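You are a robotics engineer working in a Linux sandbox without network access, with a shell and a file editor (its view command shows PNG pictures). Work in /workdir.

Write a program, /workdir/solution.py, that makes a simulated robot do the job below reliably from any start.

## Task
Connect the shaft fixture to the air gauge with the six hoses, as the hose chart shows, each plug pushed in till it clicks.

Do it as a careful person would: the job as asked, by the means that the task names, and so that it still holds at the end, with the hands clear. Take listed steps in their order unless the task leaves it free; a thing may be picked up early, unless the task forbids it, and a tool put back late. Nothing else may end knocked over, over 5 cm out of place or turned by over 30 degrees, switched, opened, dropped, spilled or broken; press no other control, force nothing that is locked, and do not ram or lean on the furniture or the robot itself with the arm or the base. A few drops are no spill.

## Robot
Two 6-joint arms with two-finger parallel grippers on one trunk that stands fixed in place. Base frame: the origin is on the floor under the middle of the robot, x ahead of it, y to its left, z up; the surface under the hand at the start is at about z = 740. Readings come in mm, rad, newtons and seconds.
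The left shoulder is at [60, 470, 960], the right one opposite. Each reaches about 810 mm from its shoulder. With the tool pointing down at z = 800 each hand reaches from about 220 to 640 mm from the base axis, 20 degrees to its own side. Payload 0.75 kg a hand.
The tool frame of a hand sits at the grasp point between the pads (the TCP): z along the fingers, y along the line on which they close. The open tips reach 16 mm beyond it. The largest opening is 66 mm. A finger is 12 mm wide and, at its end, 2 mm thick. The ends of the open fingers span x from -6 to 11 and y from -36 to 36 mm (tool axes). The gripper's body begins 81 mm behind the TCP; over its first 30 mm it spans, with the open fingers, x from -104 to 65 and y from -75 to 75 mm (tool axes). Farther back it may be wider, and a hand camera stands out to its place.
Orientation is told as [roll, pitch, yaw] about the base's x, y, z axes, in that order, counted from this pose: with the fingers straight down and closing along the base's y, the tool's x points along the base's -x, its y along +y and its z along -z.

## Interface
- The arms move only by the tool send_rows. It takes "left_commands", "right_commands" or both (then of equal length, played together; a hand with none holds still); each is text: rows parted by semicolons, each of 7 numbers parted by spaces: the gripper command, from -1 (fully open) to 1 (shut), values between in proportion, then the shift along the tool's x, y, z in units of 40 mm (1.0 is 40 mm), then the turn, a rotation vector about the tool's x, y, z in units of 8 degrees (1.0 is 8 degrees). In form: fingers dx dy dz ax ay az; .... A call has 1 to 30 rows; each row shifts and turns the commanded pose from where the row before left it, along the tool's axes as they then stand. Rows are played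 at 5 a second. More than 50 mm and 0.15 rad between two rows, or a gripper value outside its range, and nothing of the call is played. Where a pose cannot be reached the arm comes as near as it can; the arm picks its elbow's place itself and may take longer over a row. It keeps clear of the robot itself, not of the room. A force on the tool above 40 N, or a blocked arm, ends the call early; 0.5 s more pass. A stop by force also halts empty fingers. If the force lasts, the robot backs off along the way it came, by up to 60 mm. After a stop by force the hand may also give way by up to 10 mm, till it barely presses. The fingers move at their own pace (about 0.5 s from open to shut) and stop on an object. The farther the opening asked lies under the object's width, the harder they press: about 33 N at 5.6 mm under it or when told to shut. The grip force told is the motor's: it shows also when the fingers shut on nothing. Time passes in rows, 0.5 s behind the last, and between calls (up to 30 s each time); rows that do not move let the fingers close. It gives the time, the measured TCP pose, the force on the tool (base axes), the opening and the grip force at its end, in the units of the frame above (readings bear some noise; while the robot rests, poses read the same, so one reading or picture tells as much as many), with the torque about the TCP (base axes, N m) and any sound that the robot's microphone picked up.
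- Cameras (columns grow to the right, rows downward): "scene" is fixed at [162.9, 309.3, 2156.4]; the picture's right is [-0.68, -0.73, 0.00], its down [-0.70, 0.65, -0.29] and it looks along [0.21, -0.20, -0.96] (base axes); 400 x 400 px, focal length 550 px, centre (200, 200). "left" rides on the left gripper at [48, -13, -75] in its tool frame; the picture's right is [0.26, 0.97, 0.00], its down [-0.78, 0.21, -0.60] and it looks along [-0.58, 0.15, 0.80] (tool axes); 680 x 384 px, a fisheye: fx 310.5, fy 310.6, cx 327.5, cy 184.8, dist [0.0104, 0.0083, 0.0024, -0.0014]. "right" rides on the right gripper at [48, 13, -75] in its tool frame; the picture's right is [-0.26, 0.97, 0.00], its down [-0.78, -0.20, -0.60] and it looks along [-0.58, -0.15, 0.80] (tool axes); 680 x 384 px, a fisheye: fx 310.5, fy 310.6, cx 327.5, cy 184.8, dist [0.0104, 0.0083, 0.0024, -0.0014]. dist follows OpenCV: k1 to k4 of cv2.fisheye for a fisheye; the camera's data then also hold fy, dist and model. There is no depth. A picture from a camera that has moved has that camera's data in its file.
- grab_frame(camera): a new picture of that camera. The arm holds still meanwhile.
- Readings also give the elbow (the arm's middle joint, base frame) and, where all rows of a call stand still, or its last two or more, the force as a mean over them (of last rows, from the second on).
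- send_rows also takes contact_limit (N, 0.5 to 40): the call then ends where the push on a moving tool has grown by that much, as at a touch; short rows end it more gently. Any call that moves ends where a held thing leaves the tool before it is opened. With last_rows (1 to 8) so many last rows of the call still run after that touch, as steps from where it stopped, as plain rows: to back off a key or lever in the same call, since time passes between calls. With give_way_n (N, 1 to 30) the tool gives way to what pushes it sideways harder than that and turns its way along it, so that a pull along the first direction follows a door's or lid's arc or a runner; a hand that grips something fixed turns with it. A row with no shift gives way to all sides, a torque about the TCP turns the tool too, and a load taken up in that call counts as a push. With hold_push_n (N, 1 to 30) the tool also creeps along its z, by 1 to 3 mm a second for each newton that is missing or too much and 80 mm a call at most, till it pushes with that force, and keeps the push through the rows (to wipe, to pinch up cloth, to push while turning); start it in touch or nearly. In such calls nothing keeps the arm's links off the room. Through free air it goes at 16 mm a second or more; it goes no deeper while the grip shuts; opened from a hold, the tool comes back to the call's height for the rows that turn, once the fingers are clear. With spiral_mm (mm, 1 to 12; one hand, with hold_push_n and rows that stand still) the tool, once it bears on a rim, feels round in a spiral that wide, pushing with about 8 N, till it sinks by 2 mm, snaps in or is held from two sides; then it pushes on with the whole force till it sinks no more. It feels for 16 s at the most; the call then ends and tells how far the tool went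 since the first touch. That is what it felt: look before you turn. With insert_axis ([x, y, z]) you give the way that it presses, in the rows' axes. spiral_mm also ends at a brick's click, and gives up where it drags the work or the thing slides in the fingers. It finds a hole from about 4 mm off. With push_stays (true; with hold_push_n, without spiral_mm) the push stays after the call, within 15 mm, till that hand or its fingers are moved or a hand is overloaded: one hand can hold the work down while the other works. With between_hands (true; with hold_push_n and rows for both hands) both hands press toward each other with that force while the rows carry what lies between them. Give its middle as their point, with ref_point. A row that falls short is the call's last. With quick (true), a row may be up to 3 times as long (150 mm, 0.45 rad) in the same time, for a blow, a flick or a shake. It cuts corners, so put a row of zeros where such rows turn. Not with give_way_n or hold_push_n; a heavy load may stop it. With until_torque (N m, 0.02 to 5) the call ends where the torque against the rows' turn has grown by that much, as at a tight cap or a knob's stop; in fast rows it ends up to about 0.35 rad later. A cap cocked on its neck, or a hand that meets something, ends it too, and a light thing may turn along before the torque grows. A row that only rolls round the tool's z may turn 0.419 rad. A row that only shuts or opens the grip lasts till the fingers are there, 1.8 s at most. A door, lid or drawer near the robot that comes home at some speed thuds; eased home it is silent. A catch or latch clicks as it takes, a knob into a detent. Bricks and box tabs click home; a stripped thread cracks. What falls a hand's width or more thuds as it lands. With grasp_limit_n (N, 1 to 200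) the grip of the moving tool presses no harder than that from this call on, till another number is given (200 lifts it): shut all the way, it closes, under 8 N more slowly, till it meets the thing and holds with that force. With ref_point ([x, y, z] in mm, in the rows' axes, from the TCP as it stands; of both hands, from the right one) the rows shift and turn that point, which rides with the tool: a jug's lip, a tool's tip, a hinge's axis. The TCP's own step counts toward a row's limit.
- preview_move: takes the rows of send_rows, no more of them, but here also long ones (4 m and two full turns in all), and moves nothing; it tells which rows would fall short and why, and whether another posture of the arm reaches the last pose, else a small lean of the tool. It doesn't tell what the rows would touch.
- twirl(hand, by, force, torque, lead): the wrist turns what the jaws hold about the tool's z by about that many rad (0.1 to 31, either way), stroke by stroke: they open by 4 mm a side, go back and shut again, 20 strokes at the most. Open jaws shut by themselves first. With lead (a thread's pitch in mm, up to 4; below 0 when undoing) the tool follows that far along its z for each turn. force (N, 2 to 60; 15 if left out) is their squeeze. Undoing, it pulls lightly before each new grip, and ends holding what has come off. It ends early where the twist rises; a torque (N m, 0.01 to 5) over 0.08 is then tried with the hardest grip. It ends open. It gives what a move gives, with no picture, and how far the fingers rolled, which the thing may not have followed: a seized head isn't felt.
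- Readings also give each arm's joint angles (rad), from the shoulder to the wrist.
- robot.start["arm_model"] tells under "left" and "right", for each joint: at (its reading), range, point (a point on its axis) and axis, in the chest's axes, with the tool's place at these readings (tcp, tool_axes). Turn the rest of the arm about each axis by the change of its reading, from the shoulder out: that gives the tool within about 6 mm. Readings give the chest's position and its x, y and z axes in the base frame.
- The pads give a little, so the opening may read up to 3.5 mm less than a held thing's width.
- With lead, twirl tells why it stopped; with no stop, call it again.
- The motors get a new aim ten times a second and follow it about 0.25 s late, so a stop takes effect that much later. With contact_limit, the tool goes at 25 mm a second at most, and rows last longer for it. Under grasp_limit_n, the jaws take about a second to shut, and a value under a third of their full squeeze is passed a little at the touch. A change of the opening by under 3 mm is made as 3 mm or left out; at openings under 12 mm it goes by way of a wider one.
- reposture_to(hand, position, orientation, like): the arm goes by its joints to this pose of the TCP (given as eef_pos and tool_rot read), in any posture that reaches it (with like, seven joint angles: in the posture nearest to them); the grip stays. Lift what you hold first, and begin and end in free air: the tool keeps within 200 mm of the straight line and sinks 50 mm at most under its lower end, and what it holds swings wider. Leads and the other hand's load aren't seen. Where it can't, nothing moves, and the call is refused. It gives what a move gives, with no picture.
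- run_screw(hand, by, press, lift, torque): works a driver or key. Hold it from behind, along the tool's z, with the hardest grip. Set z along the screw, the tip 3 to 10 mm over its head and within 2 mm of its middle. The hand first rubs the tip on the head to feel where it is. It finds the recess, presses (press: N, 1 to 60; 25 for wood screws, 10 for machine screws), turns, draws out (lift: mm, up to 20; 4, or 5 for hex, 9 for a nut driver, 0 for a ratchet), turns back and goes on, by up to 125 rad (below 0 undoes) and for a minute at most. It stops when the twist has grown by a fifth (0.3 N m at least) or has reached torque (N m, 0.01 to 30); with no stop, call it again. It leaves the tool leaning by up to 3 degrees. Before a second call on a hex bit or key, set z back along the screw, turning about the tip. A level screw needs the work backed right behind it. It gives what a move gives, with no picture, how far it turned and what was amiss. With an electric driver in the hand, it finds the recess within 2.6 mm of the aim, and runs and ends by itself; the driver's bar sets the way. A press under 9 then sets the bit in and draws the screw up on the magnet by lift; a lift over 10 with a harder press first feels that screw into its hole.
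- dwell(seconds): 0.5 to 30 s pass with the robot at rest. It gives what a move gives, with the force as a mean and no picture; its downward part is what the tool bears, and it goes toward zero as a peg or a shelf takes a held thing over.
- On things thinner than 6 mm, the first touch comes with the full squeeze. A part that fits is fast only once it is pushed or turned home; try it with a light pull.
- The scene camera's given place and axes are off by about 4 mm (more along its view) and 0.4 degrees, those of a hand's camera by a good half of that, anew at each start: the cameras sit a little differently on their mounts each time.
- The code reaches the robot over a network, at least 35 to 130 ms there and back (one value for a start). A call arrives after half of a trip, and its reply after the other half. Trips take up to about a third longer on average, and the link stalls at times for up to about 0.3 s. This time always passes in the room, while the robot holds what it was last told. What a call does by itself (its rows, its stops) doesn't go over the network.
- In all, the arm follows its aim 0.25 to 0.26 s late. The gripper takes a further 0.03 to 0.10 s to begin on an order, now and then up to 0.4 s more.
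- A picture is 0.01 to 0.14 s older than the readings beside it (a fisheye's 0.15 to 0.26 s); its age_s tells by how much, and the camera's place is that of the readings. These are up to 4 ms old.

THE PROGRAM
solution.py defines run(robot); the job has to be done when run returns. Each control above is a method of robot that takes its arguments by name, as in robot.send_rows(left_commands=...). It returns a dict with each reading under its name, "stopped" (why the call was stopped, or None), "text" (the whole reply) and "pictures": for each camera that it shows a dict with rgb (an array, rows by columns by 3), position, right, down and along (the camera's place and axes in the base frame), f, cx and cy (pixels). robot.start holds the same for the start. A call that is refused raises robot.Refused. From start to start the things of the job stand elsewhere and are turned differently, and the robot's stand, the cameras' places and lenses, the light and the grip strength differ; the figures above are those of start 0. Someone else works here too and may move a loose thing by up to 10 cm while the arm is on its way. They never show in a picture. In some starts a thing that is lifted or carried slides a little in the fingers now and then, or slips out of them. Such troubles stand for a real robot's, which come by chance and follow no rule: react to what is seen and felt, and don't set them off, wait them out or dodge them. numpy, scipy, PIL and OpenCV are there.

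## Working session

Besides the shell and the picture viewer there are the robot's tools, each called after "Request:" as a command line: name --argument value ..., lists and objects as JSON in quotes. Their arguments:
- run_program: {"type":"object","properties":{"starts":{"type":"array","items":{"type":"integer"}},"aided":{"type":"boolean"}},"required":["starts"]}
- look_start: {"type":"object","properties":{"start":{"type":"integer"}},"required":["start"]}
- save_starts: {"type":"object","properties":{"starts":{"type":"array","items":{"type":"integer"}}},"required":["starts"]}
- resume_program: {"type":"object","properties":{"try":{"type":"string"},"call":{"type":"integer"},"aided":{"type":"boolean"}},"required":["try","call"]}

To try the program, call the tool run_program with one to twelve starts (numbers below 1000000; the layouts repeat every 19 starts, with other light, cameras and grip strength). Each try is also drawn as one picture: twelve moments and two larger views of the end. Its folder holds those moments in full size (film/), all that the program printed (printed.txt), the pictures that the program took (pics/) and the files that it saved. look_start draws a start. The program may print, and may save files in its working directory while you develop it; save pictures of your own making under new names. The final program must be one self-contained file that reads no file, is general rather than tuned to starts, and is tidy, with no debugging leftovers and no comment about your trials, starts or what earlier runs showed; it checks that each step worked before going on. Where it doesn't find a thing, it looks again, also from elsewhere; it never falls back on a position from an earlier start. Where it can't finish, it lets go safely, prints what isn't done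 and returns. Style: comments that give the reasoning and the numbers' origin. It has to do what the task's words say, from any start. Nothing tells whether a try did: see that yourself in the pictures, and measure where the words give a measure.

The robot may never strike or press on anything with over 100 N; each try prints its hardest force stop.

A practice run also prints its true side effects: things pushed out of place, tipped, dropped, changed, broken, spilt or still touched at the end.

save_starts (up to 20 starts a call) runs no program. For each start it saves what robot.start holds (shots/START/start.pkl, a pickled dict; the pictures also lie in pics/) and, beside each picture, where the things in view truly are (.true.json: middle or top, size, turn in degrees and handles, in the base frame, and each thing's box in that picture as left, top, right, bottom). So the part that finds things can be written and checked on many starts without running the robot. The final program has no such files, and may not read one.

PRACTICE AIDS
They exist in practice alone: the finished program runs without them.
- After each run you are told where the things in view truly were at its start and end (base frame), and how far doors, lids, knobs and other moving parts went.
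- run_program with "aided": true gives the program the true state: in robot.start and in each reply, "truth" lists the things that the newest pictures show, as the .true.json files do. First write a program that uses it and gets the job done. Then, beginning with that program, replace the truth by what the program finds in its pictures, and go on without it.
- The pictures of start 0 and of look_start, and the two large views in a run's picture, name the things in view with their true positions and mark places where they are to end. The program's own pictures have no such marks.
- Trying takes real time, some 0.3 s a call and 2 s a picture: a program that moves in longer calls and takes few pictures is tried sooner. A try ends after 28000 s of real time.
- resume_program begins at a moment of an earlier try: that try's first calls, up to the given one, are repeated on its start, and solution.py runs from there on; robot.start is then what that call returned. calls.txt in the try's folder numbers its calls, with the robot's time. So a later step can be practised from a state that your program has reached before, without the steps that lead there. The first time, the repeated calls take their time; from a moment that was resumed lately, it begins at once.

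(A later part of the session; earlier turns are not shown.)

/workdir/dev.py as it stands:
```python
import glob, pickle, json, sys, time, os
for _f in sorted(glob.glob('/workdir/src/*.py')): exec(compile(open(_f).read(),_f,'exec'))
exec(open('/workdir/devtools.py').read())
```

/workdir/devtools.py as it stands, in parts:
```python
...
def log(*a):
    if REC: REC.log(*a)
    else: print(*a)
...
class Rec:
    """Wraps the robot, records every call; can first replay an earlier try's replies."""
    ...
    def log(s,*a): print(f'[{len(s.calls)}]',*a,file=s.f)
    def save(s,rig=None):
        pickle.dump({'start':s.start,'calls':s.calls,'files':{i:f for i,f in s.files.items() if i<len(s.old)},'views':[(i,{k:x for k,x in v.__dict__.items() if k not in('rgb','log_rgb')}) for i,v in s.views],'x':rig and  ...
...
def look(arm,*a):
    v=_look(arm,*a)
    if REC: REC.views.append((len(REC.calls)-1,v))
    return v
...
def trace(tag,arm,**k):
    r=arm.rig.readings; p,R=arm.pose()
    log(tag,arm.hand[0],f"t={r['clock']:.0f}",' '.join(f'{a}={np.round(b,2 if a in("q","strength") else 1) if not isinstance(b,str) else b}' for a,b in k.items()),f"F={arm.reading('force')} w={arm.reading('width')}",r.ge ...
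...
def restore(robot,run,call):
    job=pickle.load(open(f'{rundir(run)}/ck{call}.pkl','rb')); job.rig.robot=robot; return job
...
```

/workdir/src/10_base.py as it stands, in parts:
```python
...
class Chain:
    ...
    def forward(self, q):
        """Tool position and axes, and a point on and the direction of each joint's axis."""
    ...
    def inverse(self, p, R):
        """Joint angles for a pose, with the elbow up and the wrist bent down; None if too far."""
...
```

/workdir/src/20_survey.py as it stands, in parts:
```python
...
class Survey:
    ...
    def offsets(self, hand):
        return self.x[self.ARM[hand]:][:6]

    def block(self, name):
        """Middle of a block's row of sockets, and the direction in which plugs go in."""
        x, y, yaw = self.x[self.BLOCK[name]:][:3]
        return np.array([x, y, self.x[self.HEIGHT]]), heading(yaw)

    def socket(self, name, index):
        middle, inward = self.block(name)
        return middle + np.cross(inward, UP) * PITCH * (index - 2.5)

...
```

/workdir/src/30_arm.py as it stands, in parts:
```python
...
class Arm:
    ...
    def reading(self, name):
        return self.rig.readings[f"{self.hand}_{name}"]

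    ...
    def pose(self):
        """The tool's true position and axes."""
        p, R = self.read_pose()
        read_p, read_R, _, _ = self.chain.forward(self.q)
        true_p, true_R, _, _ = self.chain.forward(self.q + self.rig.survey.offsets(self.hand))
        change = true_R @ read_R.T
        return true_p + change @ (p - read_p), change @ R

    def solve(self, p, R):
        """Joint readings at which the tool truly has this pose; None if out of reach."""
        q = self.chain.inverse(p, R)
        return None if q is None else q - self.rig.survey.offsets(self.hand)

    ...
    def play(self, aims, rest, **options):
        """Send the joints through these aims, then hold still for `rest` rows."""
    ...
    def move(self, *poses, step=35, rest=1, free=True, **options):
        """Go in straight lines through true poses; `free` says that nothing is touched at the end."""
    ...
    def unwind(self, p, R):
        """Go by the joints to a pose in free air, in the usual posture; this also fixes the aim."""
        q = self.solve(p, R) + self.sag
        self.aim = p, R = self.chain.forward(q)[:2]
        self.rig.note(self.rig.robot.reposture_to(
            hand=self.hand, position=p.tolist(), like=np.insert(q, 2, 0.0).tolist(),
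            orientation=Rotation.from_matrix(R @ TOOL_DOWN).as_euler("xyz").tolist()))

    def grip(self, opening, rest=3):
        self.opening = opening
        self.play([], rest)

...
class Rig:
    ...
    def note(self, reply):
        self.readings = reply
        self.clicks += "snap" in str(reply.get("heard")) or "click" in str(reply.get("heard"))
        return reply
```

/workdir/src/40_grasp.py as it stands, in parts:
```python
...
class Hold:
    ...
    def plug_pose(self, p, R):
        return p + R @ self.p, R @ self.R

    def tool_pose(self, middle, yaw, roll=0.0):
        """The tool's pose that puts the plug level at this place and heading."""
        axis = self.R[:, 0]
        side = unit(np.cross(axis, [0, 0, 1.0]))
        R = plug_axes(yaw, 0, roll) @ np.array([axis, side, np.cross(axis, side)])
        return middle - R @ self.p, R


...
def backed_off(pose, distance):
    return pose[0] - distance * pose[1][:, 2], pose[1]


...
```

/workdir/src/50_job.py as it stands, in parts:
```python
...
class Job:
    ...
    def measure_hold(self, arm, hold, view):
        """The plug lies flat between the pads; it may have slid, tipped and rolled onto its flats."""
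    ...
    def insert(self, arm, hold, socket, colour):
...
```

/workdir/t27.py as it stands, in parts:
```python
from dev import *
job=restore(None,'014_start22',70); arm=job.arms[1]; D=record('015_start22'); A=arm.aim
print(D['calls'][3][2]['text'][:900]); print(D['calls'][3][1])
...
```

View /workdir/v/a.png

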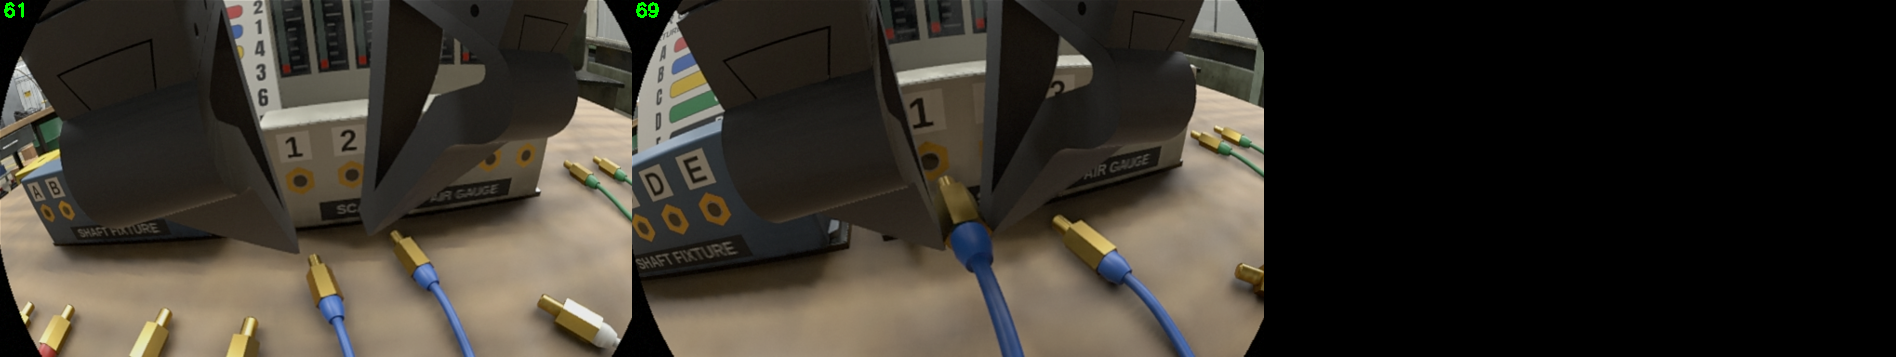

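```bash
cd /workdir && cat > solution.py <<'EOF'
import sys; sys.path.insert(0,'/workdir')
from dev import *
def run(robot):
    robot=Rec(robot); job=restore(robot,'014_start22',70); rig=job.rig; S=rig.survey; arm=job.arms[1]; hold=arm.hold; socket=('gauge',0)
    inward=S.block('gauge')[1]; yaw=np.arctan2(inward[1],inward[0]); B=np.array([inward,np.cross(UP,inward),UP])
    def pose_at(d,off=(0,0)): return hold.tool_pose(S.socket(*socket)+np.r_[d-PLUG_TIP,off]@B,yaw,0)
    def tip():
        p,R=hold.plug_pose(*arm.pose()); return B@(p+PLUG_TIP*R[:,0]-S.socket(*socket))
    try:
        for rep,off in enumerate(((0,2),(2,0),(0,-2),(-2,0),(0,0))):
            arm.move(pose_at(-45),free=False)
            lag=np.array([-7,-10,-13,-3,0,0])/1000; d0=-45
            for d in (-33,-24,-16,-9,-3):
                arm.play([arm.solve(*pose_at(x,off))+lag for x in np.linspace(d0,d,4)[1:]],1); d0=d
                miss=arm.solve(*pose_at(d,off))-arm.solve(*arm.pose())
                lag[:3]+=0.6*miss[:3]; lag[3:]+=0.2*miss[3:]
            trace('before',arm,off=off,tip=tip())
            try: arm.play([],2,spiral_mm=4,hold_push_n=8,insert_axis=hold.R[:,0].round(4).tolist())
            except Setback as e: log('stop',e)
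            trace('after',arm,tip=tip()); log(rig.readings['text'][:400].replace('\n',' | '))
            arm.look()
            t=tip(); p,R=arm.pose()
            arm.unwind(p-30*inward,R) if t[0]<0 and 0 else None
            # the aim is unknown after the search: take it from a tiny guarded move
            try: arm.play([arm.q+np.array([0,0,0,0,0,0])],0) if 0 else None
            except Setback: pass
            text=";".join(["1 "+" ".join(f"{x:.5f}" for x in -hold.R[:,0]*8/40)+" 0 0 0"]*5+["1 0 0 0 0 0 0"])
            rig.note(robot.send_rows(right_commands=text)); trace('back',arm,tip=tip())
            arm.unwind(*pose_at(-60))
    except Exception: log(traceback.format_exc())
    finally: robot.save(rig)
EOF
```

```text
(no output)
```

Request:
resume_program --try "014_start22" --call 70

```text
start 22: the program ran to its end; ended at 214 s after 50 calls; force stops 0; side effects: ag blue hose a is still touched; picture: runs/016_start22/film.png
truly, at the start (base frame, mm): red air hose middle [309.0, 53.0, 743.0]; red hose plug middle [436.0, 86.0, 747.0], turned -169.0 degrees; red hose plug middle [439.0, 30.0, 747.0], turned 178.0 degrees; blue air hose middle [317.0, -95.0, 746.0]; blue hose plug middle [435.0, -146.0, 747.0], turned -98.0 degrees; blue hose plug middle [411.0, -194.0, 747.0], turned -139.0 degrees; yellow air hose middle [320.0, 311.0, 743.0]; yellow hose plug middle [443.0, 264.0, 747.0], turned 148.0 degrees; yellow hose plug middle [413.0, 217.0, 747.0], turned 146.0 degrees; green air hose middle [352.0, -399.0, 743.0]; green hose plug middle [481.0, -370.0, 747.0], turned -171.0 degrees; green hose plug middle [481.0, -426.0, 747.0], turned 174.0 degrees; black air hose middle [329.0, -53.0, 744.0]; black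 hose plug middle [453.0, -7.0, 747.0], turned 110.0 degrees; black hose plug middle [461.0, -62.0, 747.0], turned 102.0 degrees; white air hose middle [288.0, -267.0, 743.0]
truly, at the end (base frame, mm): red air hose middle [309.0, 53.0, 743.0]; red hose plug middle [436.0, 86.0, 747.0], turned -169.0 degrees; red hose plug middle [439.0, 30.0, 747.0], turned 178.0 degrees; blue air hose middle [342.0, -107.0, 758.0]; blue hose plug middle [449.0, -145.0, 775.0], turned -75.0 degrees; blue hose plug middle [424.0, -225.0, 747.0], turned -151.0 degrees; yellow air hose middle [320.0, 311.0, 743.0]; yellow hose plug middle [443.0, 264.0, 747.0], turned 148.0 degrees; yellow hose plug middle [413.0, 217.0, 747.0], turned 146.0 degrees; green air hose middle [352.0, -399.0, 743.0]; green hose plug middle [481.0, -370.0, 747.0], turned -171.0 degrees; green hose plug middle [481.0, -426.0, 747.0], turned 174.0 degrees; black air hose middle [328.0, -49.0, 745.0]; black hose plug middle [453.0, -7.0, 747.0], turned 107.0 degrees; black hose plug middle [461.0, -62.0, 747.0], turned 102.0 degrees; white air hose middle [288.0, -267.0, 743.0]
```

```bash
cd /workdir && cut -c1-520 runs/016_start22/out.txt
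```

```text
[6] before r t=100 off=[0 2] tip=[-3.6 -0.6  1.4] F=[-7.2, -4.8, 0.9] w=14.6 
[7] stop stopped in row 2 (right hand): it sank and bears again, or is held from two sides; the commanded pose is now the measured one
[7] after r t=110 tip=[10.6  0.9 -3.6] F=[-0.3, 0.5, 2.6] w=14.6 
[7] clock: 110.1 | left_eef_pos: [297.3, 410.3, 944.5] | left_tool_rot: [0.049, 0.0, -0.04] | left_force: [1.2, 0.0, 0.2] | left_mean force: [4.29, -2.06, 0.39] | left_wrist_torque: [0.09, 0.08, 0.02] | left_width: 66.1 | left_gripper_force: 0.1 | left_joint angles: [0.286, -0.286, 0.0, 2.271, -0.052, 1.171, 0.265] | left_elbow: [34.1, 478.1, 1265.0] | right_eef_pos: [512.9, -138.3, 796.4] | right_tool_rot: [-0.024, -0.382
[9] back r t=112 tip=[-27.7  -2.2  -9.6] F=[6.6, 5.7, -4.0] w=14.6 
[16] before r t=121 off=[2 0] tip=[-3.5  2.2  0.6] F=[-6.2, -5.5, 0.7] w=14.4 
[17] after r t=138 tip=[ 3.7  6.3 -2.7] F=[-12.4, 1.4, -3.9] w=12.8 
[17] clock: 138.3 | left_eef_pos: [297.2, 410.3, 944.5] | left_tool_rot: [0.049, 0.0, -0.04] | left_force: [1.0, -0.7, 1.1] | left_mean force: [0.87, -0.47, 0.32] | left_wrist_torque: [0.07, 0.06, -0.02] | left_width: 66.1 | left_gripper_force: 0.0 | left_joint angles: [0.286, -0.286, 0.0, 2.271, -0.052, 1.171, 0.265] | left_elbow: [34.1, 478.1, 1265.0] | right_eef_pos: [505.5, -133.7, 796.7] | right_tool_rot: [-0.007, -0.4
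[19] back r t=140 tip=[ -6.2 -20.3   4.9] F=[7.2, 5.7, -3.1] w=12.8 
[26] before r t=149 off=[ 0 -2] tip=[-4.6  1.  -3. ] F=[-5.5, -4.6, 1.0] w=12.8 
[27] stop stopped in row 2 (right hand): it sank and bears again, or is held from two sides; the commanded pose is now the measured one
[27] after r t=154 tip=[11.4  0.6 -3. ] F=[-2.0, -2.2, 1.3] w=12.8 
[27] clock: 154.4 | left_eef_pos: [297.3, 410.3, 944.5] | left_tool_rot: [0.049, 0.0, -0.04] | left_force: [0.1, -0.2, 0.5] | left_mean force: [0.85, -0.42, 0.33] | left_wrist_torque: [0.06, 0.06, 0.01] | left_width: 66.1 | left_gripper_force: 0.0 | left_joint angles: [0.286, -0.286, 0.0, 2.271, -0.052, 1.171, 0.265] | left_elbow: [34.1, 478.1, 1265.0] | right_eef_pos: [512.9, -138.3, 795.7] | right_tool_rot: [-0.011, -0.42
[29] back r t=156 tip=[-27.7  -3.8 -10.8] F=[6.5, 5.8, -4.1] w=12.8 
[36] before r t=165 off=[-2  0] tip=[-3.2 -2.3 -0.2] F=[-5.9, -5.0, 1.5] w=12.8 
[37] after r t=183 tip=[12.2  0.5 -1. ] F=[-19.1, -8.2, -5.1] w=12.8 
[37] clock: 183.2 | left_eef_pos: [297.3, 410.3, 944.5] | left_tool_rot: [0.049, 0.0, -0.04] | left_force: [0.9, -1.2, 0.8] | left_mean force: [0.91, -0.41, 0.29] | left_wrist_torque: [0.07, 0.08, 0.0] | left_width: 66.1 | left_gripper_force: 0.0 | left_joint angles: [0.286, -0.286, 0.0, 2.271, -0.052, 1.171, 0.265] | left_elbow: [34.1, 478.1, 1265.0] | right_eef_pos: [514.5, -139.1, 798.9] | right_tool_rot: [-0.028, -0.384
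[39] back r t=185 tip=[-2.8 -7.6 10.1] F=[7.1, 6.1, -3.4] w=12.8 
[46] before r t=194 off=[0 0] tip=[-2.4 -0.9 -0.8] F=[-5.4, -6.0, 1.0] w=12.8 
[47] after r t=211 tip=[ 1.9  2.2 -3.4] F=[-15.1, -2.7, -0.7] w=12.8 
[47] clock: 211.4 | left_eef_pos: [297.3, 410.2, 944.5] | left_tool_rot: [0.049, 0.0, -0.04] | left_force: [0.7, -0.6, 0.4] | left_mean force: [0.82, -0.39, 0.28] | left_wrist_torque: [0.08, 0.05, 0.0] | left_width: 66.1 | left_gripper_force: 0.0 | left_joint angles: [0.286, -0.286, 0.0, 2.271, -0.052, 1.169, 0.265] | left_elbow: [34.1, 478.1, 1265.0] | right_eef_pos: [503.8, -137.4, 796.0] | right_tool_rot: [-0.017, -0.402
[49] back r t=213 tip=[ -9.2 -14.9   2.6] F=[6.5, 5.2, -3.9] w=12.8 
```

```bash
cd /workdir && cat > solution.py <<'EOF'
import sys; sys.path.insert(0,'/workdir')
from dev import *
def creep(arm,pose,rows=3,learn=True):
    q=arm.solve(*arm.pose()); goal=arm.solve(*pose)
    way=np.clip((goal-q)/0.0007,-1,1)
    arm.play(np.linspace(q,goal,rows+1)[1:]+arm.sag+arm.band*way,1)
    miss=goal-arm.solve(*arm.pose())
    if learn:
        miss=miss.clip(-.008,.008)
        arm.sag[:3]+=0.4*miss[:3]; arm.band[:3]+=0.15*miss[:3]*way[:3]; arm.sag[3:]+=0.1*miss[3:]
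    return miss,way
def run(robot):
    robot=Rec(robot); job=restore(robot,'014_start22',70); rig=job.rig; S=rig.survey; arm=job.arms[1]; hold=arm.hold; socket=('gauge',0)
    inward=S.block('gauge')[1]; yaw=np.arctan2(inward[1],inward[0]); B=np.array([inward,np.cross(UP,inward),UP])
    def pose_at(d,off=(0,0)): return hold.tool_pose(S.socket(*socket)+np.r_[d-PLUG_TIP,off]@B,yaw,0)
    def tip():
        p,R=hold.plug_pose(*arm.pose()); return B@(p+PLUG_TIP*R[:,0]-S.socket(*socket))
    arm.band[:3]=np.array([7,13,9])/1000; arm.sag[:3]=np.array([0,-23,-4])/1000
    try:
        for rep in range(24):
            a=rep*2.4; r=(1.2,1.9,2.5)[rep%3]; off=np.array([r*np.cos(a),r*np.sin(a)])
            creep(arm,pose_at(-22),4,False); E=[]
            for d in (-15,-9,-3):
                creep(arm,pose_at(d,off)); E.append((tip()-np.r_[d,off]).round(1))
            t=tip(); creep(arm,pose_at(5,off),4,False)
            log(rep,*E,'at',t[1:].round(1),'->',tip().round(1),arm.reading('width'))
            if rep%6==5:
                creep(arm,pose_at(-22),4,False); arm.play([],2); job.measure_hold(arm,hold,arm.look()); log((arm.sag*1000).round(1),(arm.band*1000).round(1))
    except Exception: log(traceback.format_exc())
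    finally: robot.save(rig)
EOF
```

```text
(no output)
```

Request:
resume_program --try "014_start22" --call 70

```text
start 22: the program ran to its end; ended at 277 s after 132 calls; force stops 0; side effects: ag blue hose a is still touched; picture: runs/017_start22/film.png
truly, at the start (base frame, mm): red air hose middle [309.0, 53.0, 743.0]; red hose plug middle [436.0, 86.0, 747.0], turned -169.0 degrees; red hose plug middle [439.0, 30.0, 747.0], turned 178.0 degrees; blue air hose middle [317.0, -95.0, 746.0]; blue hose plug middle [435.0, -146.0, 747.0], turned -98.0 degrees; blue hose plug middle [411.0, -194.0, 747.0], turned -139.0 degrees; yellow air hose middle [320.0, 311.0, 743.0]; yellow hose plug middle [443.0, 264.0, 747.0], turned 148.0 degrees; yellow hose plug middle [413.0, 217.0, 747.0], turned 146.0 degrees; green air hose middle [352.0, -399.0, 743.0]; green hose plug middle [481.0, -370.0, 747.0], turned -171.0 degrees; green hose plug middle [481.0, -426.0, 747.0], turned 174.0 degrees; black air hose middle [329.0, -53.0, 744.0]; black hose plug middle [453.0, -7.0, 747.0], turned 110.0 degrees; black hose plug middle [461.0, -62.0, 747.0], turned 102.0 degrees; white air hose middle [288.0, -267.0, 743.0]
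truly, at the end (base frame, mm): red air hose middle [309.0, 53.0, 743.0]; red hose plug middle [436.0, 86.0, 747.0], turned -169.0 degrees; red hose plug middle [439.0, 30.0, 747.0], turned 178.0 degrees; blue air hose middle [352.0, -115.0, 753.0]; blue hose plug middle [485.0, -144.0, 785.0], turned -178.0 degrees; blue hose plug middle [425.0, -217.0, 747.0], turned -122.0 degrees; yellow air hose middle [320.0, 311.0, 743.0]; yellow hose plug middle [443.0, 264.0, 747.0], turned 148.0 degrees; yellow hose plug middle [413.0, 217.0, 747.0], turned 146.0 degrees; green air hose middle [352.0, -399.0, 743.0]; green hose plug middle [481.0, -370.0, 747.0], turned -171.0 degrees; green hose plug middle [481.0, -426.0, 747.0], turned 174.0 degrees; black air hose middle [329.0, -52.0, 745.0]; black hose plug middle [453.0, -7.0, 747.0], turned 110.0 degrees; black hose plug middle [461.0, -62.0, 747.0], turned 101.0 degrees; white air hose middle [288.0, -267.0, 743.0]
```

```bash
cd /workdir && cut -c1-220 runs/017_start22/out.txt
```

```text
[5] 0 [-1.3 -0.3 -0.8] [-0.6 -1.4 -0.8] [-0.9 -1.6 -1.1] at [-0.4 -1.1] -> [ 2.7  1.1 -0.2] 14.6
[10] 1 [ 0.3  0.4 -0.2] [ 1.1  0.7 -0.1] [-1.4 -0.1 -2. ] at [-1.5 -0.7] -> [2.5 0.6 0.5] 14.6
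[15] 2 [0.4 0.4 0.9] [-1.2  0.6 -0. ] [ 0.6 -2.3  0.8] at [-2.1 -1.7] -> [ 1.7  0.9 -1.7] 14.6
[20] 3 [-0.4 -0.1 -0.4] [-0.3 -0.1  0.5] [-0.6 -1.1 -1.3] at [-0.4 -0.4] -> [ 3.   0.6 -0.5] 14.6
[25] 4 [-0.1  2.4  0.8] [ 0.8 -0.4  1.1] [-0.9 -0.3 -0.8] at [-2.2 -1.1] -> [ 2.5  0.4 -0.6] 14.6
[30] 5 [-0.9 -0.2 -1. ] [-0.1 -1.1 -0.7] [ 0.3 -0.8  0.3] at [ 1.3 -1.1] -> [ 1.7  1.7 -1.8] 14.6
[33] hold r t=139 x=[-0.1 -0.2  0. ] angles=[-0.2  1.6  0.3] strength=0.7 F=[5.4, 6.2, -3.9] w=14.6 
[33] [  0.3 -22.4  -9.1  -2.7  -0.5  -1.6] [ 6.9 13.2 10.9  1.5  1.5  2.5]
[38] 6 [1.1 0.8 0.9] [ 0.4 -1.3  0.6] [-0.6  0.3 -0.3] at [-0.   0.8] -> [ 2.   0.7 -0.4] 14.6
[43] 7 [0.7 2.4 0.9] [ 0.2 -2.  -0.4] [-1.2 -0.1  0.4] at [-1.  -1.2] -> [ 3.1  0.6 -1.6] 14.6
[48] 8 [0.3 1.3 1.3] [ 0.2  0.5 -0.5] [-0.4 -0.5 -1.1] at [ 1.8 -0.2] -> [ 2.2  1.1 -0.8] 14.6
[53] 9 [-0.1 -0.8  1.1] [-0.7 -0.6 -0.4] [-0.4 -1.6 -0.7] at [-2.7 -0.3] -> [ 3.   0.5 -1.2] 14.6
[58] 10 [-0.4 -1.1  1.4] [-0.4  0.1 -0.5] [ 0.1  0.3 -1.4] at [ 1.1 -3.1] -> [ 2.   1.  -2.3] 14.6
[63] 11 [ 0.7  1.4 -0.2] [0.9 0.5 0.8] [0.7 0.2 0.6] at [1. 3.] -> [1.  2.4 0.1] 14.6
[66] hold r t=185 x=[-0.8 -0.   0.6] angles=[-0.1  1.5  0.7] strength=0.71 F=[6.5, 5.1, -3.5] w=14.6 
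[66] [ -0.9 -23.2  -4.2  -2.5  -2.7  -3.1] [ 7.3 12.9  9.1  1.5  1.5  2.5]
[71] 12 [ 0.1 -0.3 -0.6] [-0.3 -0.1 -0. ] [0.3 0.  0.5] at [-1.  -0.1] -> [ 2.7  0.2 -1.4] 14.6
[76] 13 [-0.3  0.1 -1.3] [-0.7  0.4 -0.5] [ 0.4 -0.5  0.3] at [ 1.4 -0.1] -> [ 3.6  0.5 -2.3] 14.6
[81] 14 [-0.6  1.   0.8] [ 0.6 -1.   0.8] [ 0.5  0.9 -0.6] at [-0.6  1.5] -> [ 1.  -0.1  0.4] 14.6
[86] 15 [0.2 1.6 0.4] [-0.  -1.1 -0.7] [-0.7 -0.  -0.5] at [-0.2 -1.7] -> [ 2.4  1.  -1.7] 14.6
[91] 16 [-0.6 -0.1  0.2] [-1.   1.5  1.2] [-0.3 -1.2 -0.5] at [0.2 0.7] -> [ 1.9  0.9 -1.3] 14.6
[96] 17 [ 0.3 -1.7 -0.5] [ 0.6  0.7 -0.2] [-0.1  0.9 -0.7] at [-1.6 -0.6] -> [ 0.9 -1.1 -0.3] 14.6
[99] hold r t=231 x=[-0.9 -0.   0.8] angles=[0.  2.8 0.2] strength=0.73 F=[6.3, 5.7, -2.8] w=14.6 
[99] [ -1.  -23.4  -5.7  -3.3  -2.   -2.5] [ 7.4 12.8  9.6  1.5  1.5  2.5]
[104] 18 [-0.1 -0.4  0.9] [-1.2  0.5  1.2] [ 0.4 -0.2  0.1] at [ 0.6 -0.8] -> [ 3.4  0.4 -2.3] 14.6
[109] 19 [ 0.  -0.8 -0.8] [-0.7 -0.1 -0.6] [-0.1  0.1 -0.6] at [-0.   1.3] -> [0.9 0.2 0.8] 14.6
[114] 20 [ 0.5  0.1 -0.4] [ 0.1 -1.2 -0.6] [-1.5 -0.7  0.3] at [-2.3 -1.6] -> [ 0.7 -1.6 -3.7] 14.6
[119] 21 [-0.9 -1.5 -0.4] [-0.5 -0.4  0.7] [-0.1  0.  -0.1] at [1.2 0.1] -> [ 3.2  0.5 -1.6] 14.6
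[124] 22 [ 0.9 -1.1  0.9] [ 0.1 -0.5 -0.8] [-0.7 -0.3 -0.6] at [-1.9  0.4] -> [ 2.1 -0.4 -1. ] 14.6
[129] 23 [-0.6 -0.5 -0.1] [-1.   0.3 -0.8] [-0.5  0.3 -1.1] at [ 0.8 -3.5] -> [ 0.9  2.3 -4.7] 14.6
[132] hold r t=277 x=[-0.8 -0.1  0.7] angles=[-0.1  2.1  0.4] strength=0.71 F=[6.0, 6.1, -4.0] w=14.6 
[132] [ -0.7 -24.5  -1.   -6.6  -7.6  -0.2] [ 7.3 12.4  7.9  1.5  1.5  2.5]
```

```bash
cd /workdir && cat > solution.py <<'EOF'
import sys; sys.path.insert(0,'/workdir')
from dev import *
def creep(arm,pose,rows=3,learn=True):
    q=arm.solve(*arm.pose()); goal=arm.solve(*pose)
    way=np.clip((goal-q)/0.0007,-1,1)
    arm.play(np.linspace(q,goal,rows+1)[1:]+arm.sag+arm.band*way,1)
    miss=goal-arm.solve(*arm.pose())
    if learn:
        miss=miss.clip(-.008,.008)
        arm.sag[:3]+=0.4*miss[:3]; arm.band[:3]+=0.15*miss[:3]*way[:3]; arm.sag[3:]+=0.1*miss[3:]
    return miss,way
SH=np.array([1,1,-1,-1,1,1,-1,-1,.9,.9,-.75,-.75,0])
SH0=np.array([1,1,1,-1,-1,-1,1,1,1,-.8,-.8,-.8,0])
def press(arm,pose,at,force,amp=1.25):
    q=arm.solve(*pose); _,_,points,axes=arm.chain.forward(q+arm.rig.survey.offsets(arm.hand))
    tq=np.cross(axes,at-points)@force/1000
    d=np.c_[SH0,SH,SH,np.zeros((len(SH),3))]*amp
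    arm.play(q+arm.sag+tq/arm.STIFFNESS+arm.band*d,1)
def run(robot):
    robot=Rec(robot); job=restore(robot,'014_start22',70); rig=job.rig; S=rig.survey; arm=job.arms[1]; hold=arm.hold; socket=('gauge',0)
    inward=S.block('gauge')[1]; yaw=np.arctan2(inward[1],inward[0]); B=np.array([inward,np.cross(UP,inward),UP])
    def pose_at(d,off=(0,0)): return hold.tool_pose(S.socket(*socket)+np.r_[d-PLUG_TIP,off]@B,yaw,0)
    def tip():
        p,R=hold.plug_pose(*arm.pose()); return B@(p+PLUG_TIP*R[:,0]-S.socket(*socket))
    arm.band[:3]=np.array([7,13,9])/1000; arm.sag[:3]=np.array([0,-23,-5])/1000
    try:
        for rep in range(3):
            creep(arm,pose_at(-22),4,False); E=[]; off=(0.5,-0.3)
            for d in (-15,-9,-3):
                creep(arm,pose_at(d,off)); E.append((tip()-np.r_[d,off]).round(1))
            t=tip(); creep(arm,pose_at(6,off),4,False)
            log(rep,*E,'at',t[1:].round(1),'->',tip().round(1),arm.reading('width'))
            corr=np.zeros(2); c=rig.clicks
            for F in (3,6,9,12,15,18,21,24,27,30):
                press(arm,pose_at(tip()[0]+1,off),S.socket(*socket),np.r_[F,corr]@B)
                t=tip(); trace('push',arm,F=F,tip=t,corr=corr,lag=(arm.chain.inverse(*arm.aim)-arm.q)*1000)
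                corr-=(t[1:]-off)*[0.15,0.35]
                if rig.clicks>c or (rep<2 and F>=12) or (F>=6 and t[0]<4): break
            press(arm,pose_at(tip()[0],off),S.socket(*socket),np.zeros(3),0); trace('eased',arm,tip=tip())
            if rep<2:
                creep(arm,pose_at(-25),6,False); arm.play([],2); hold=job.measure_hold(arm,hold,arm.look())
        arm.look(); arm.grip(25); arm.move(backed_off(arm.pose(),70),rest=3); arm.look()
    except Exception: log(traceback.format_exc())
    finally: robot.save(rig)
EOF
```

```text
(no output)
```

Request:
resume_program --try "014_start22" --call 70

```text
start 22: the program ran to its end; ended at 181 s after 42 calls; force stops 0; side effects: none; picture: runs/018_start22/film.png
truly, at the start (base frame, mm): red air hose middle [309.0, 53.0, 743.0]; red hose plug middle [436.0, 86.0, 747.0], turned -169.0 degrees; red hose plug middle [439.0, 30.0, 747.0], turned 178.0 degrees; blue air hose middle [317.0, -95.0, 746.0]; blue hose plug middle [435.0, -146.0, 747.0], turned -98.0 degrees; blue hose plug middle [411.0, -194.0, 747.0], turned -139.0 degrees; yellow air hose middle [320.0, 311.0, 743.0]; yellow hose plug middle [443.0, 264.0, 747.0], turned 148.0 degrees; yellow hose plug middle [413.0, 217.0, 747.0], turned 146.0 degrees; green air hose middle [352.0, -399.0, 743.0]; green hose plug middle [481.0, -370.0, 747.0], turned -171.0 degrees; green hose plug middle [481.0, -426.0, 747.0], turned 174.0 degrees; black air hose middle [329.0, -53.0, 744.0]; black hose plug middle [453.0, -7.0, 747.0], turned 110.0 degrees; black hose plug middle [461.0, -62.0, 747.0], turned 102.0 degrees; white air hose middle [288.0, -267.0, 743.0]
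truly, at the end (base frame, mm): red air hose middle [309.0, 53.0, 743.0]; red hose plug middle [436.0, 86.0, 747.0], turned -169.0 degrees; red hose plug middle [439.0, 30.0, 747.0], turned 178.0 degrees; blue air hose middle [368.0, -115.0, 757.0]; blue hose plug middle [524.0, -143.0, 785.0], turned -87.0 degrees; blue hose plug middle [419.0, -211.0, 747.0], turned -120.0 degrees; yellow air hose middle [320.0, 311.0, 743.0]; yellow hose plug middle [443.0, 264.0, 747.0], turned 148.0 degrees; yellow hose plug middle [413.0, 217.0, 747.0], turned 146.0 degrees; green air hose middle [352.0, -399.0, 743.0]; green hose plug middle [481.0, -370.0, 747.0], turned -171.0 degrees; green hose plug middle [481.0, -426.0, 747.0], turned 174.0 degrees; black air hose middle [329.0, -52.0, 745.0]; black hose plug middle [453.0, -7.0, 747.0], turned 109.0 degrees; black hose plug middle [461.0, -62.0, 747.0], turned 95.0 degrees; white air hose middle [288.0, -267.0, 743.0]
```

```bash
cd /workdir && cut -c1-220 runs/018_start22/out.txt
```

```text
[5] 0 [-0.9  0.  -0.6] [-0.3 -1.  -0.4] [-0.  -2.  -0.5] at [-1.5 -0.8] -> [ 4.2  0.8 -0.2] 14.6
[6] push r t=103 F=3 tip=[ 4.7  0.6 -0.4] corr=[0. 0.] lag=[-15.1 -24.6 -10.2  -8.1  -3.5  -5. ] F=[-0.7, 3.2, -1.3] w=14.6 
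[7] push r t=106 F=6 tip=[6.7 0.4 1.1] corr=[-0.  0.] lag=[-28.  -25.1 -12.9 -13.   -4.4  -0.5] F=[-2.2, 3.6, -2.9] w=14.6 
[8] push r t=110 F=9 tip=[8.4 0.3 1.5] corr=[-0.  -0.4] lag=[-42.7 -23.2 -18.3 -15.   -5.1   0.3] F=[-7.3, 2.5, 0.2] w=14.6 
[9] push r t=113 F=12 tip=[8.9 0.  1.9] corr=[ 0.  -1.1] lag=[-56.6 -21.  -20.7 -24.5 -13.5   0.4] F=[-9.3, 3.9, -2.6] w=14.6 
[10] eased r t=116 tip=[8.9 0.2 1.8] F=[-2.9, -2.5, 1.1] w=14.6 
[13] hold r t=120 x=[ 0.9 -0.3 -0.8] angles=[ 0.2 -2.3  8.1] strength=0.62 F=[6.7, 5.9, -3.7] w=14.2 
[18] 1 [ 2.5 -1.2  1.5] [-0.1  0.1 -0.3] [0.5 1.  0.2] at [ 1.5 -0.1] -> [ 1.4  1.7 -1.9] 14.2
[19] push r t=130 F=3 tip=[ 1.7 -0.7 -2. ] corr=[0. 0.] lag=[-10.8 -27.7  -5.8 -14.4  -8.1   7.4] F=[-1.0, 2.1, -1.7] w=14.2 
[20] push r t=134 F=6 tip=[ 1.8 -1.3 -1.5] corr=[0.2 0.6] lag=[-23.9 -27.9 -11.5 -15.  -13.6  -4.9] F=[-3.4, 3.9, -2.0] w=14.2 
[21] eased r t=137 tip=[ 0.5 -1.  -3.6] F=[5.5, 4.7, -1.9] w=14.2 
[24] hold r t=140 x=[ 0.8 -0.  -0.6] angles=[-0.1 -1.2  9.4] strength=0.63 F=[5.9, 5.8, -3.1] w=14.0 
[29] 2 [-1.  -0.6 -0.9] [-0.9  0.2 -0.3] [-0.9  0.4 -0.6] at [ 0.9 -0.9] -> [ 3.2  1.  -1.3] 14.0
[30] push r t=151 F=3 tip=[ 4.8 -0.1 -1.4] corr=[0. 0.] lag=[-11.7 -26.2  -9.2  -6.6   4.1  -0.6] F=[-1.5, 0.7, -4.0] w=12.8 
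[31] push r t=154 F=6 tip=[ 6.4 -0.2 -1.5] corr=[0.1 0.4] lag=[-23.4 -26.3 -17.8  -8.4   9.3  -0.3] F=[-4.0, 2.1, -3.2] w=12.8 
[32] push r t=157 F=9 tip=[ 7.4 -0.1  0.5] corr=[0.2 0.8] lag=[-38.9 -25.6 -23.2 -12.4   0.4  -2.8] F=[-9.9, -2.0, -3.0] w=12.8 
[33] push r t=161 F=12 tip=[10.9  0.   2.3] corr=[0.3 0.5] lag=[-50.6 -28.5 -16.3 -19.6  -4.9  -4.3] F=[-6.8, 4.8, -2.9] w=12.8 
[34] push r t=164 F=15 tip=[11.4 -0.1  2.5] corr=[ 0.4 -0.4] lag=[-67.1 -23.  -25.7 -27.4  -9.4  -2.2] F=[-20.6, -4.0, -1.0] w=12.8 
[35] push r t=168 F=18 tip=[12.5 -0.   2.2] corr=[ 0.5 -1.4] lag=[-79.1 -22.4 -26.9 -36.8 -10.   10. ] F=[-21.5, -3.5, 0.2] w=12.8 
[36] push r t=171 F=21 tip=[13.6 -0.2  2. ] corr=[ 0.5 -2.3] lag=[-92.1 -23.9 -28.6 -37.2 -12.1  -2.7] F=[-21.5, 0.4, 0.0] w=12.8 
[37] push r t=174 F=24 tip=[17.7 -0.3  1.7] corr=[ 0.6 -3.1] lag=[-102.   -28.4  -26.6  -35.7   -7.1    0.4] F=[-18.8, 4.0, 1.3] w=12.8 snap
[38] eased r t=178 tip=[17.5  0.1  1.7] F=[1.9, 1.8, 1.5] w=12.8 
```

```bash
cd /workdir && grep -rl "blocked" runs/*/out.txt runs/*/printed.txt runs/*/calls.txt 2>/dev/null; grep -rh -B3 "blocked" runs/*/out.txt 2>/dev/null | cut -c1-330 | head -30
```

```text
runs/006_start0/out.txt
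[10] 20.0 l t=55.2 p=[515.  115.6 797.7] rpy=[ -0.  -24.8  -0.2] aim-read=[48.5 45.4 13.7] F=[-22.9, 0.6, 0.3] w=14.6 g=33.6   [ 8.  -0.7  0.9] [-23.17, 1.59, 0.59] [0.05, 0.29, -0.05] [ -1.   1.  -5.   8.   2. -11.]
[11] 22.0 l t=56.6 p=[516.7 115.5 797.5] rpy=[ -0.  -25.   -0.4] aim-read=[51.1 50.2 15.4] F=[-27.7, 4.2, 0.6] w=14.6 g=32.8   [ 9.7 -0.8  0.7] [-27.7, 4.24, 0.11] [-0.01, 0.08, -0.1] [ -3.   3. -10.   8.   2. -17.]
[12] 24.0 l t=58.0 p=[518.8 115.4 797.7] rpy=[  0.2 -25.1  -0.4] aim-read=[54.9 55.4 16.8] F=[-26.5, 1.4, -0.1] w=14.3 g=32.7   [11.9 -0.9  0.9] [-27.39, 2.45, -0.18] [-0.08, 0.31, -0.07] [ -3.   4. -12.   3.   5. -14.]
[13] 26.0 l t=59.3 p=[521.2 116.5 798.8] rpy=[ -0.2 -25.4  -0.2] aim-read=[0. 0. 0.] F=[-2.4, 3.7, -0.2] w=14.3 g=33.3 stopped in row 4 (left hand): the arm was blocked; the commanded pose is now the measured one {'stops so far': 1, 'stopped in row 4 (left hand)': 'the arm was blocked; the commanded pose is now the measured one'
```

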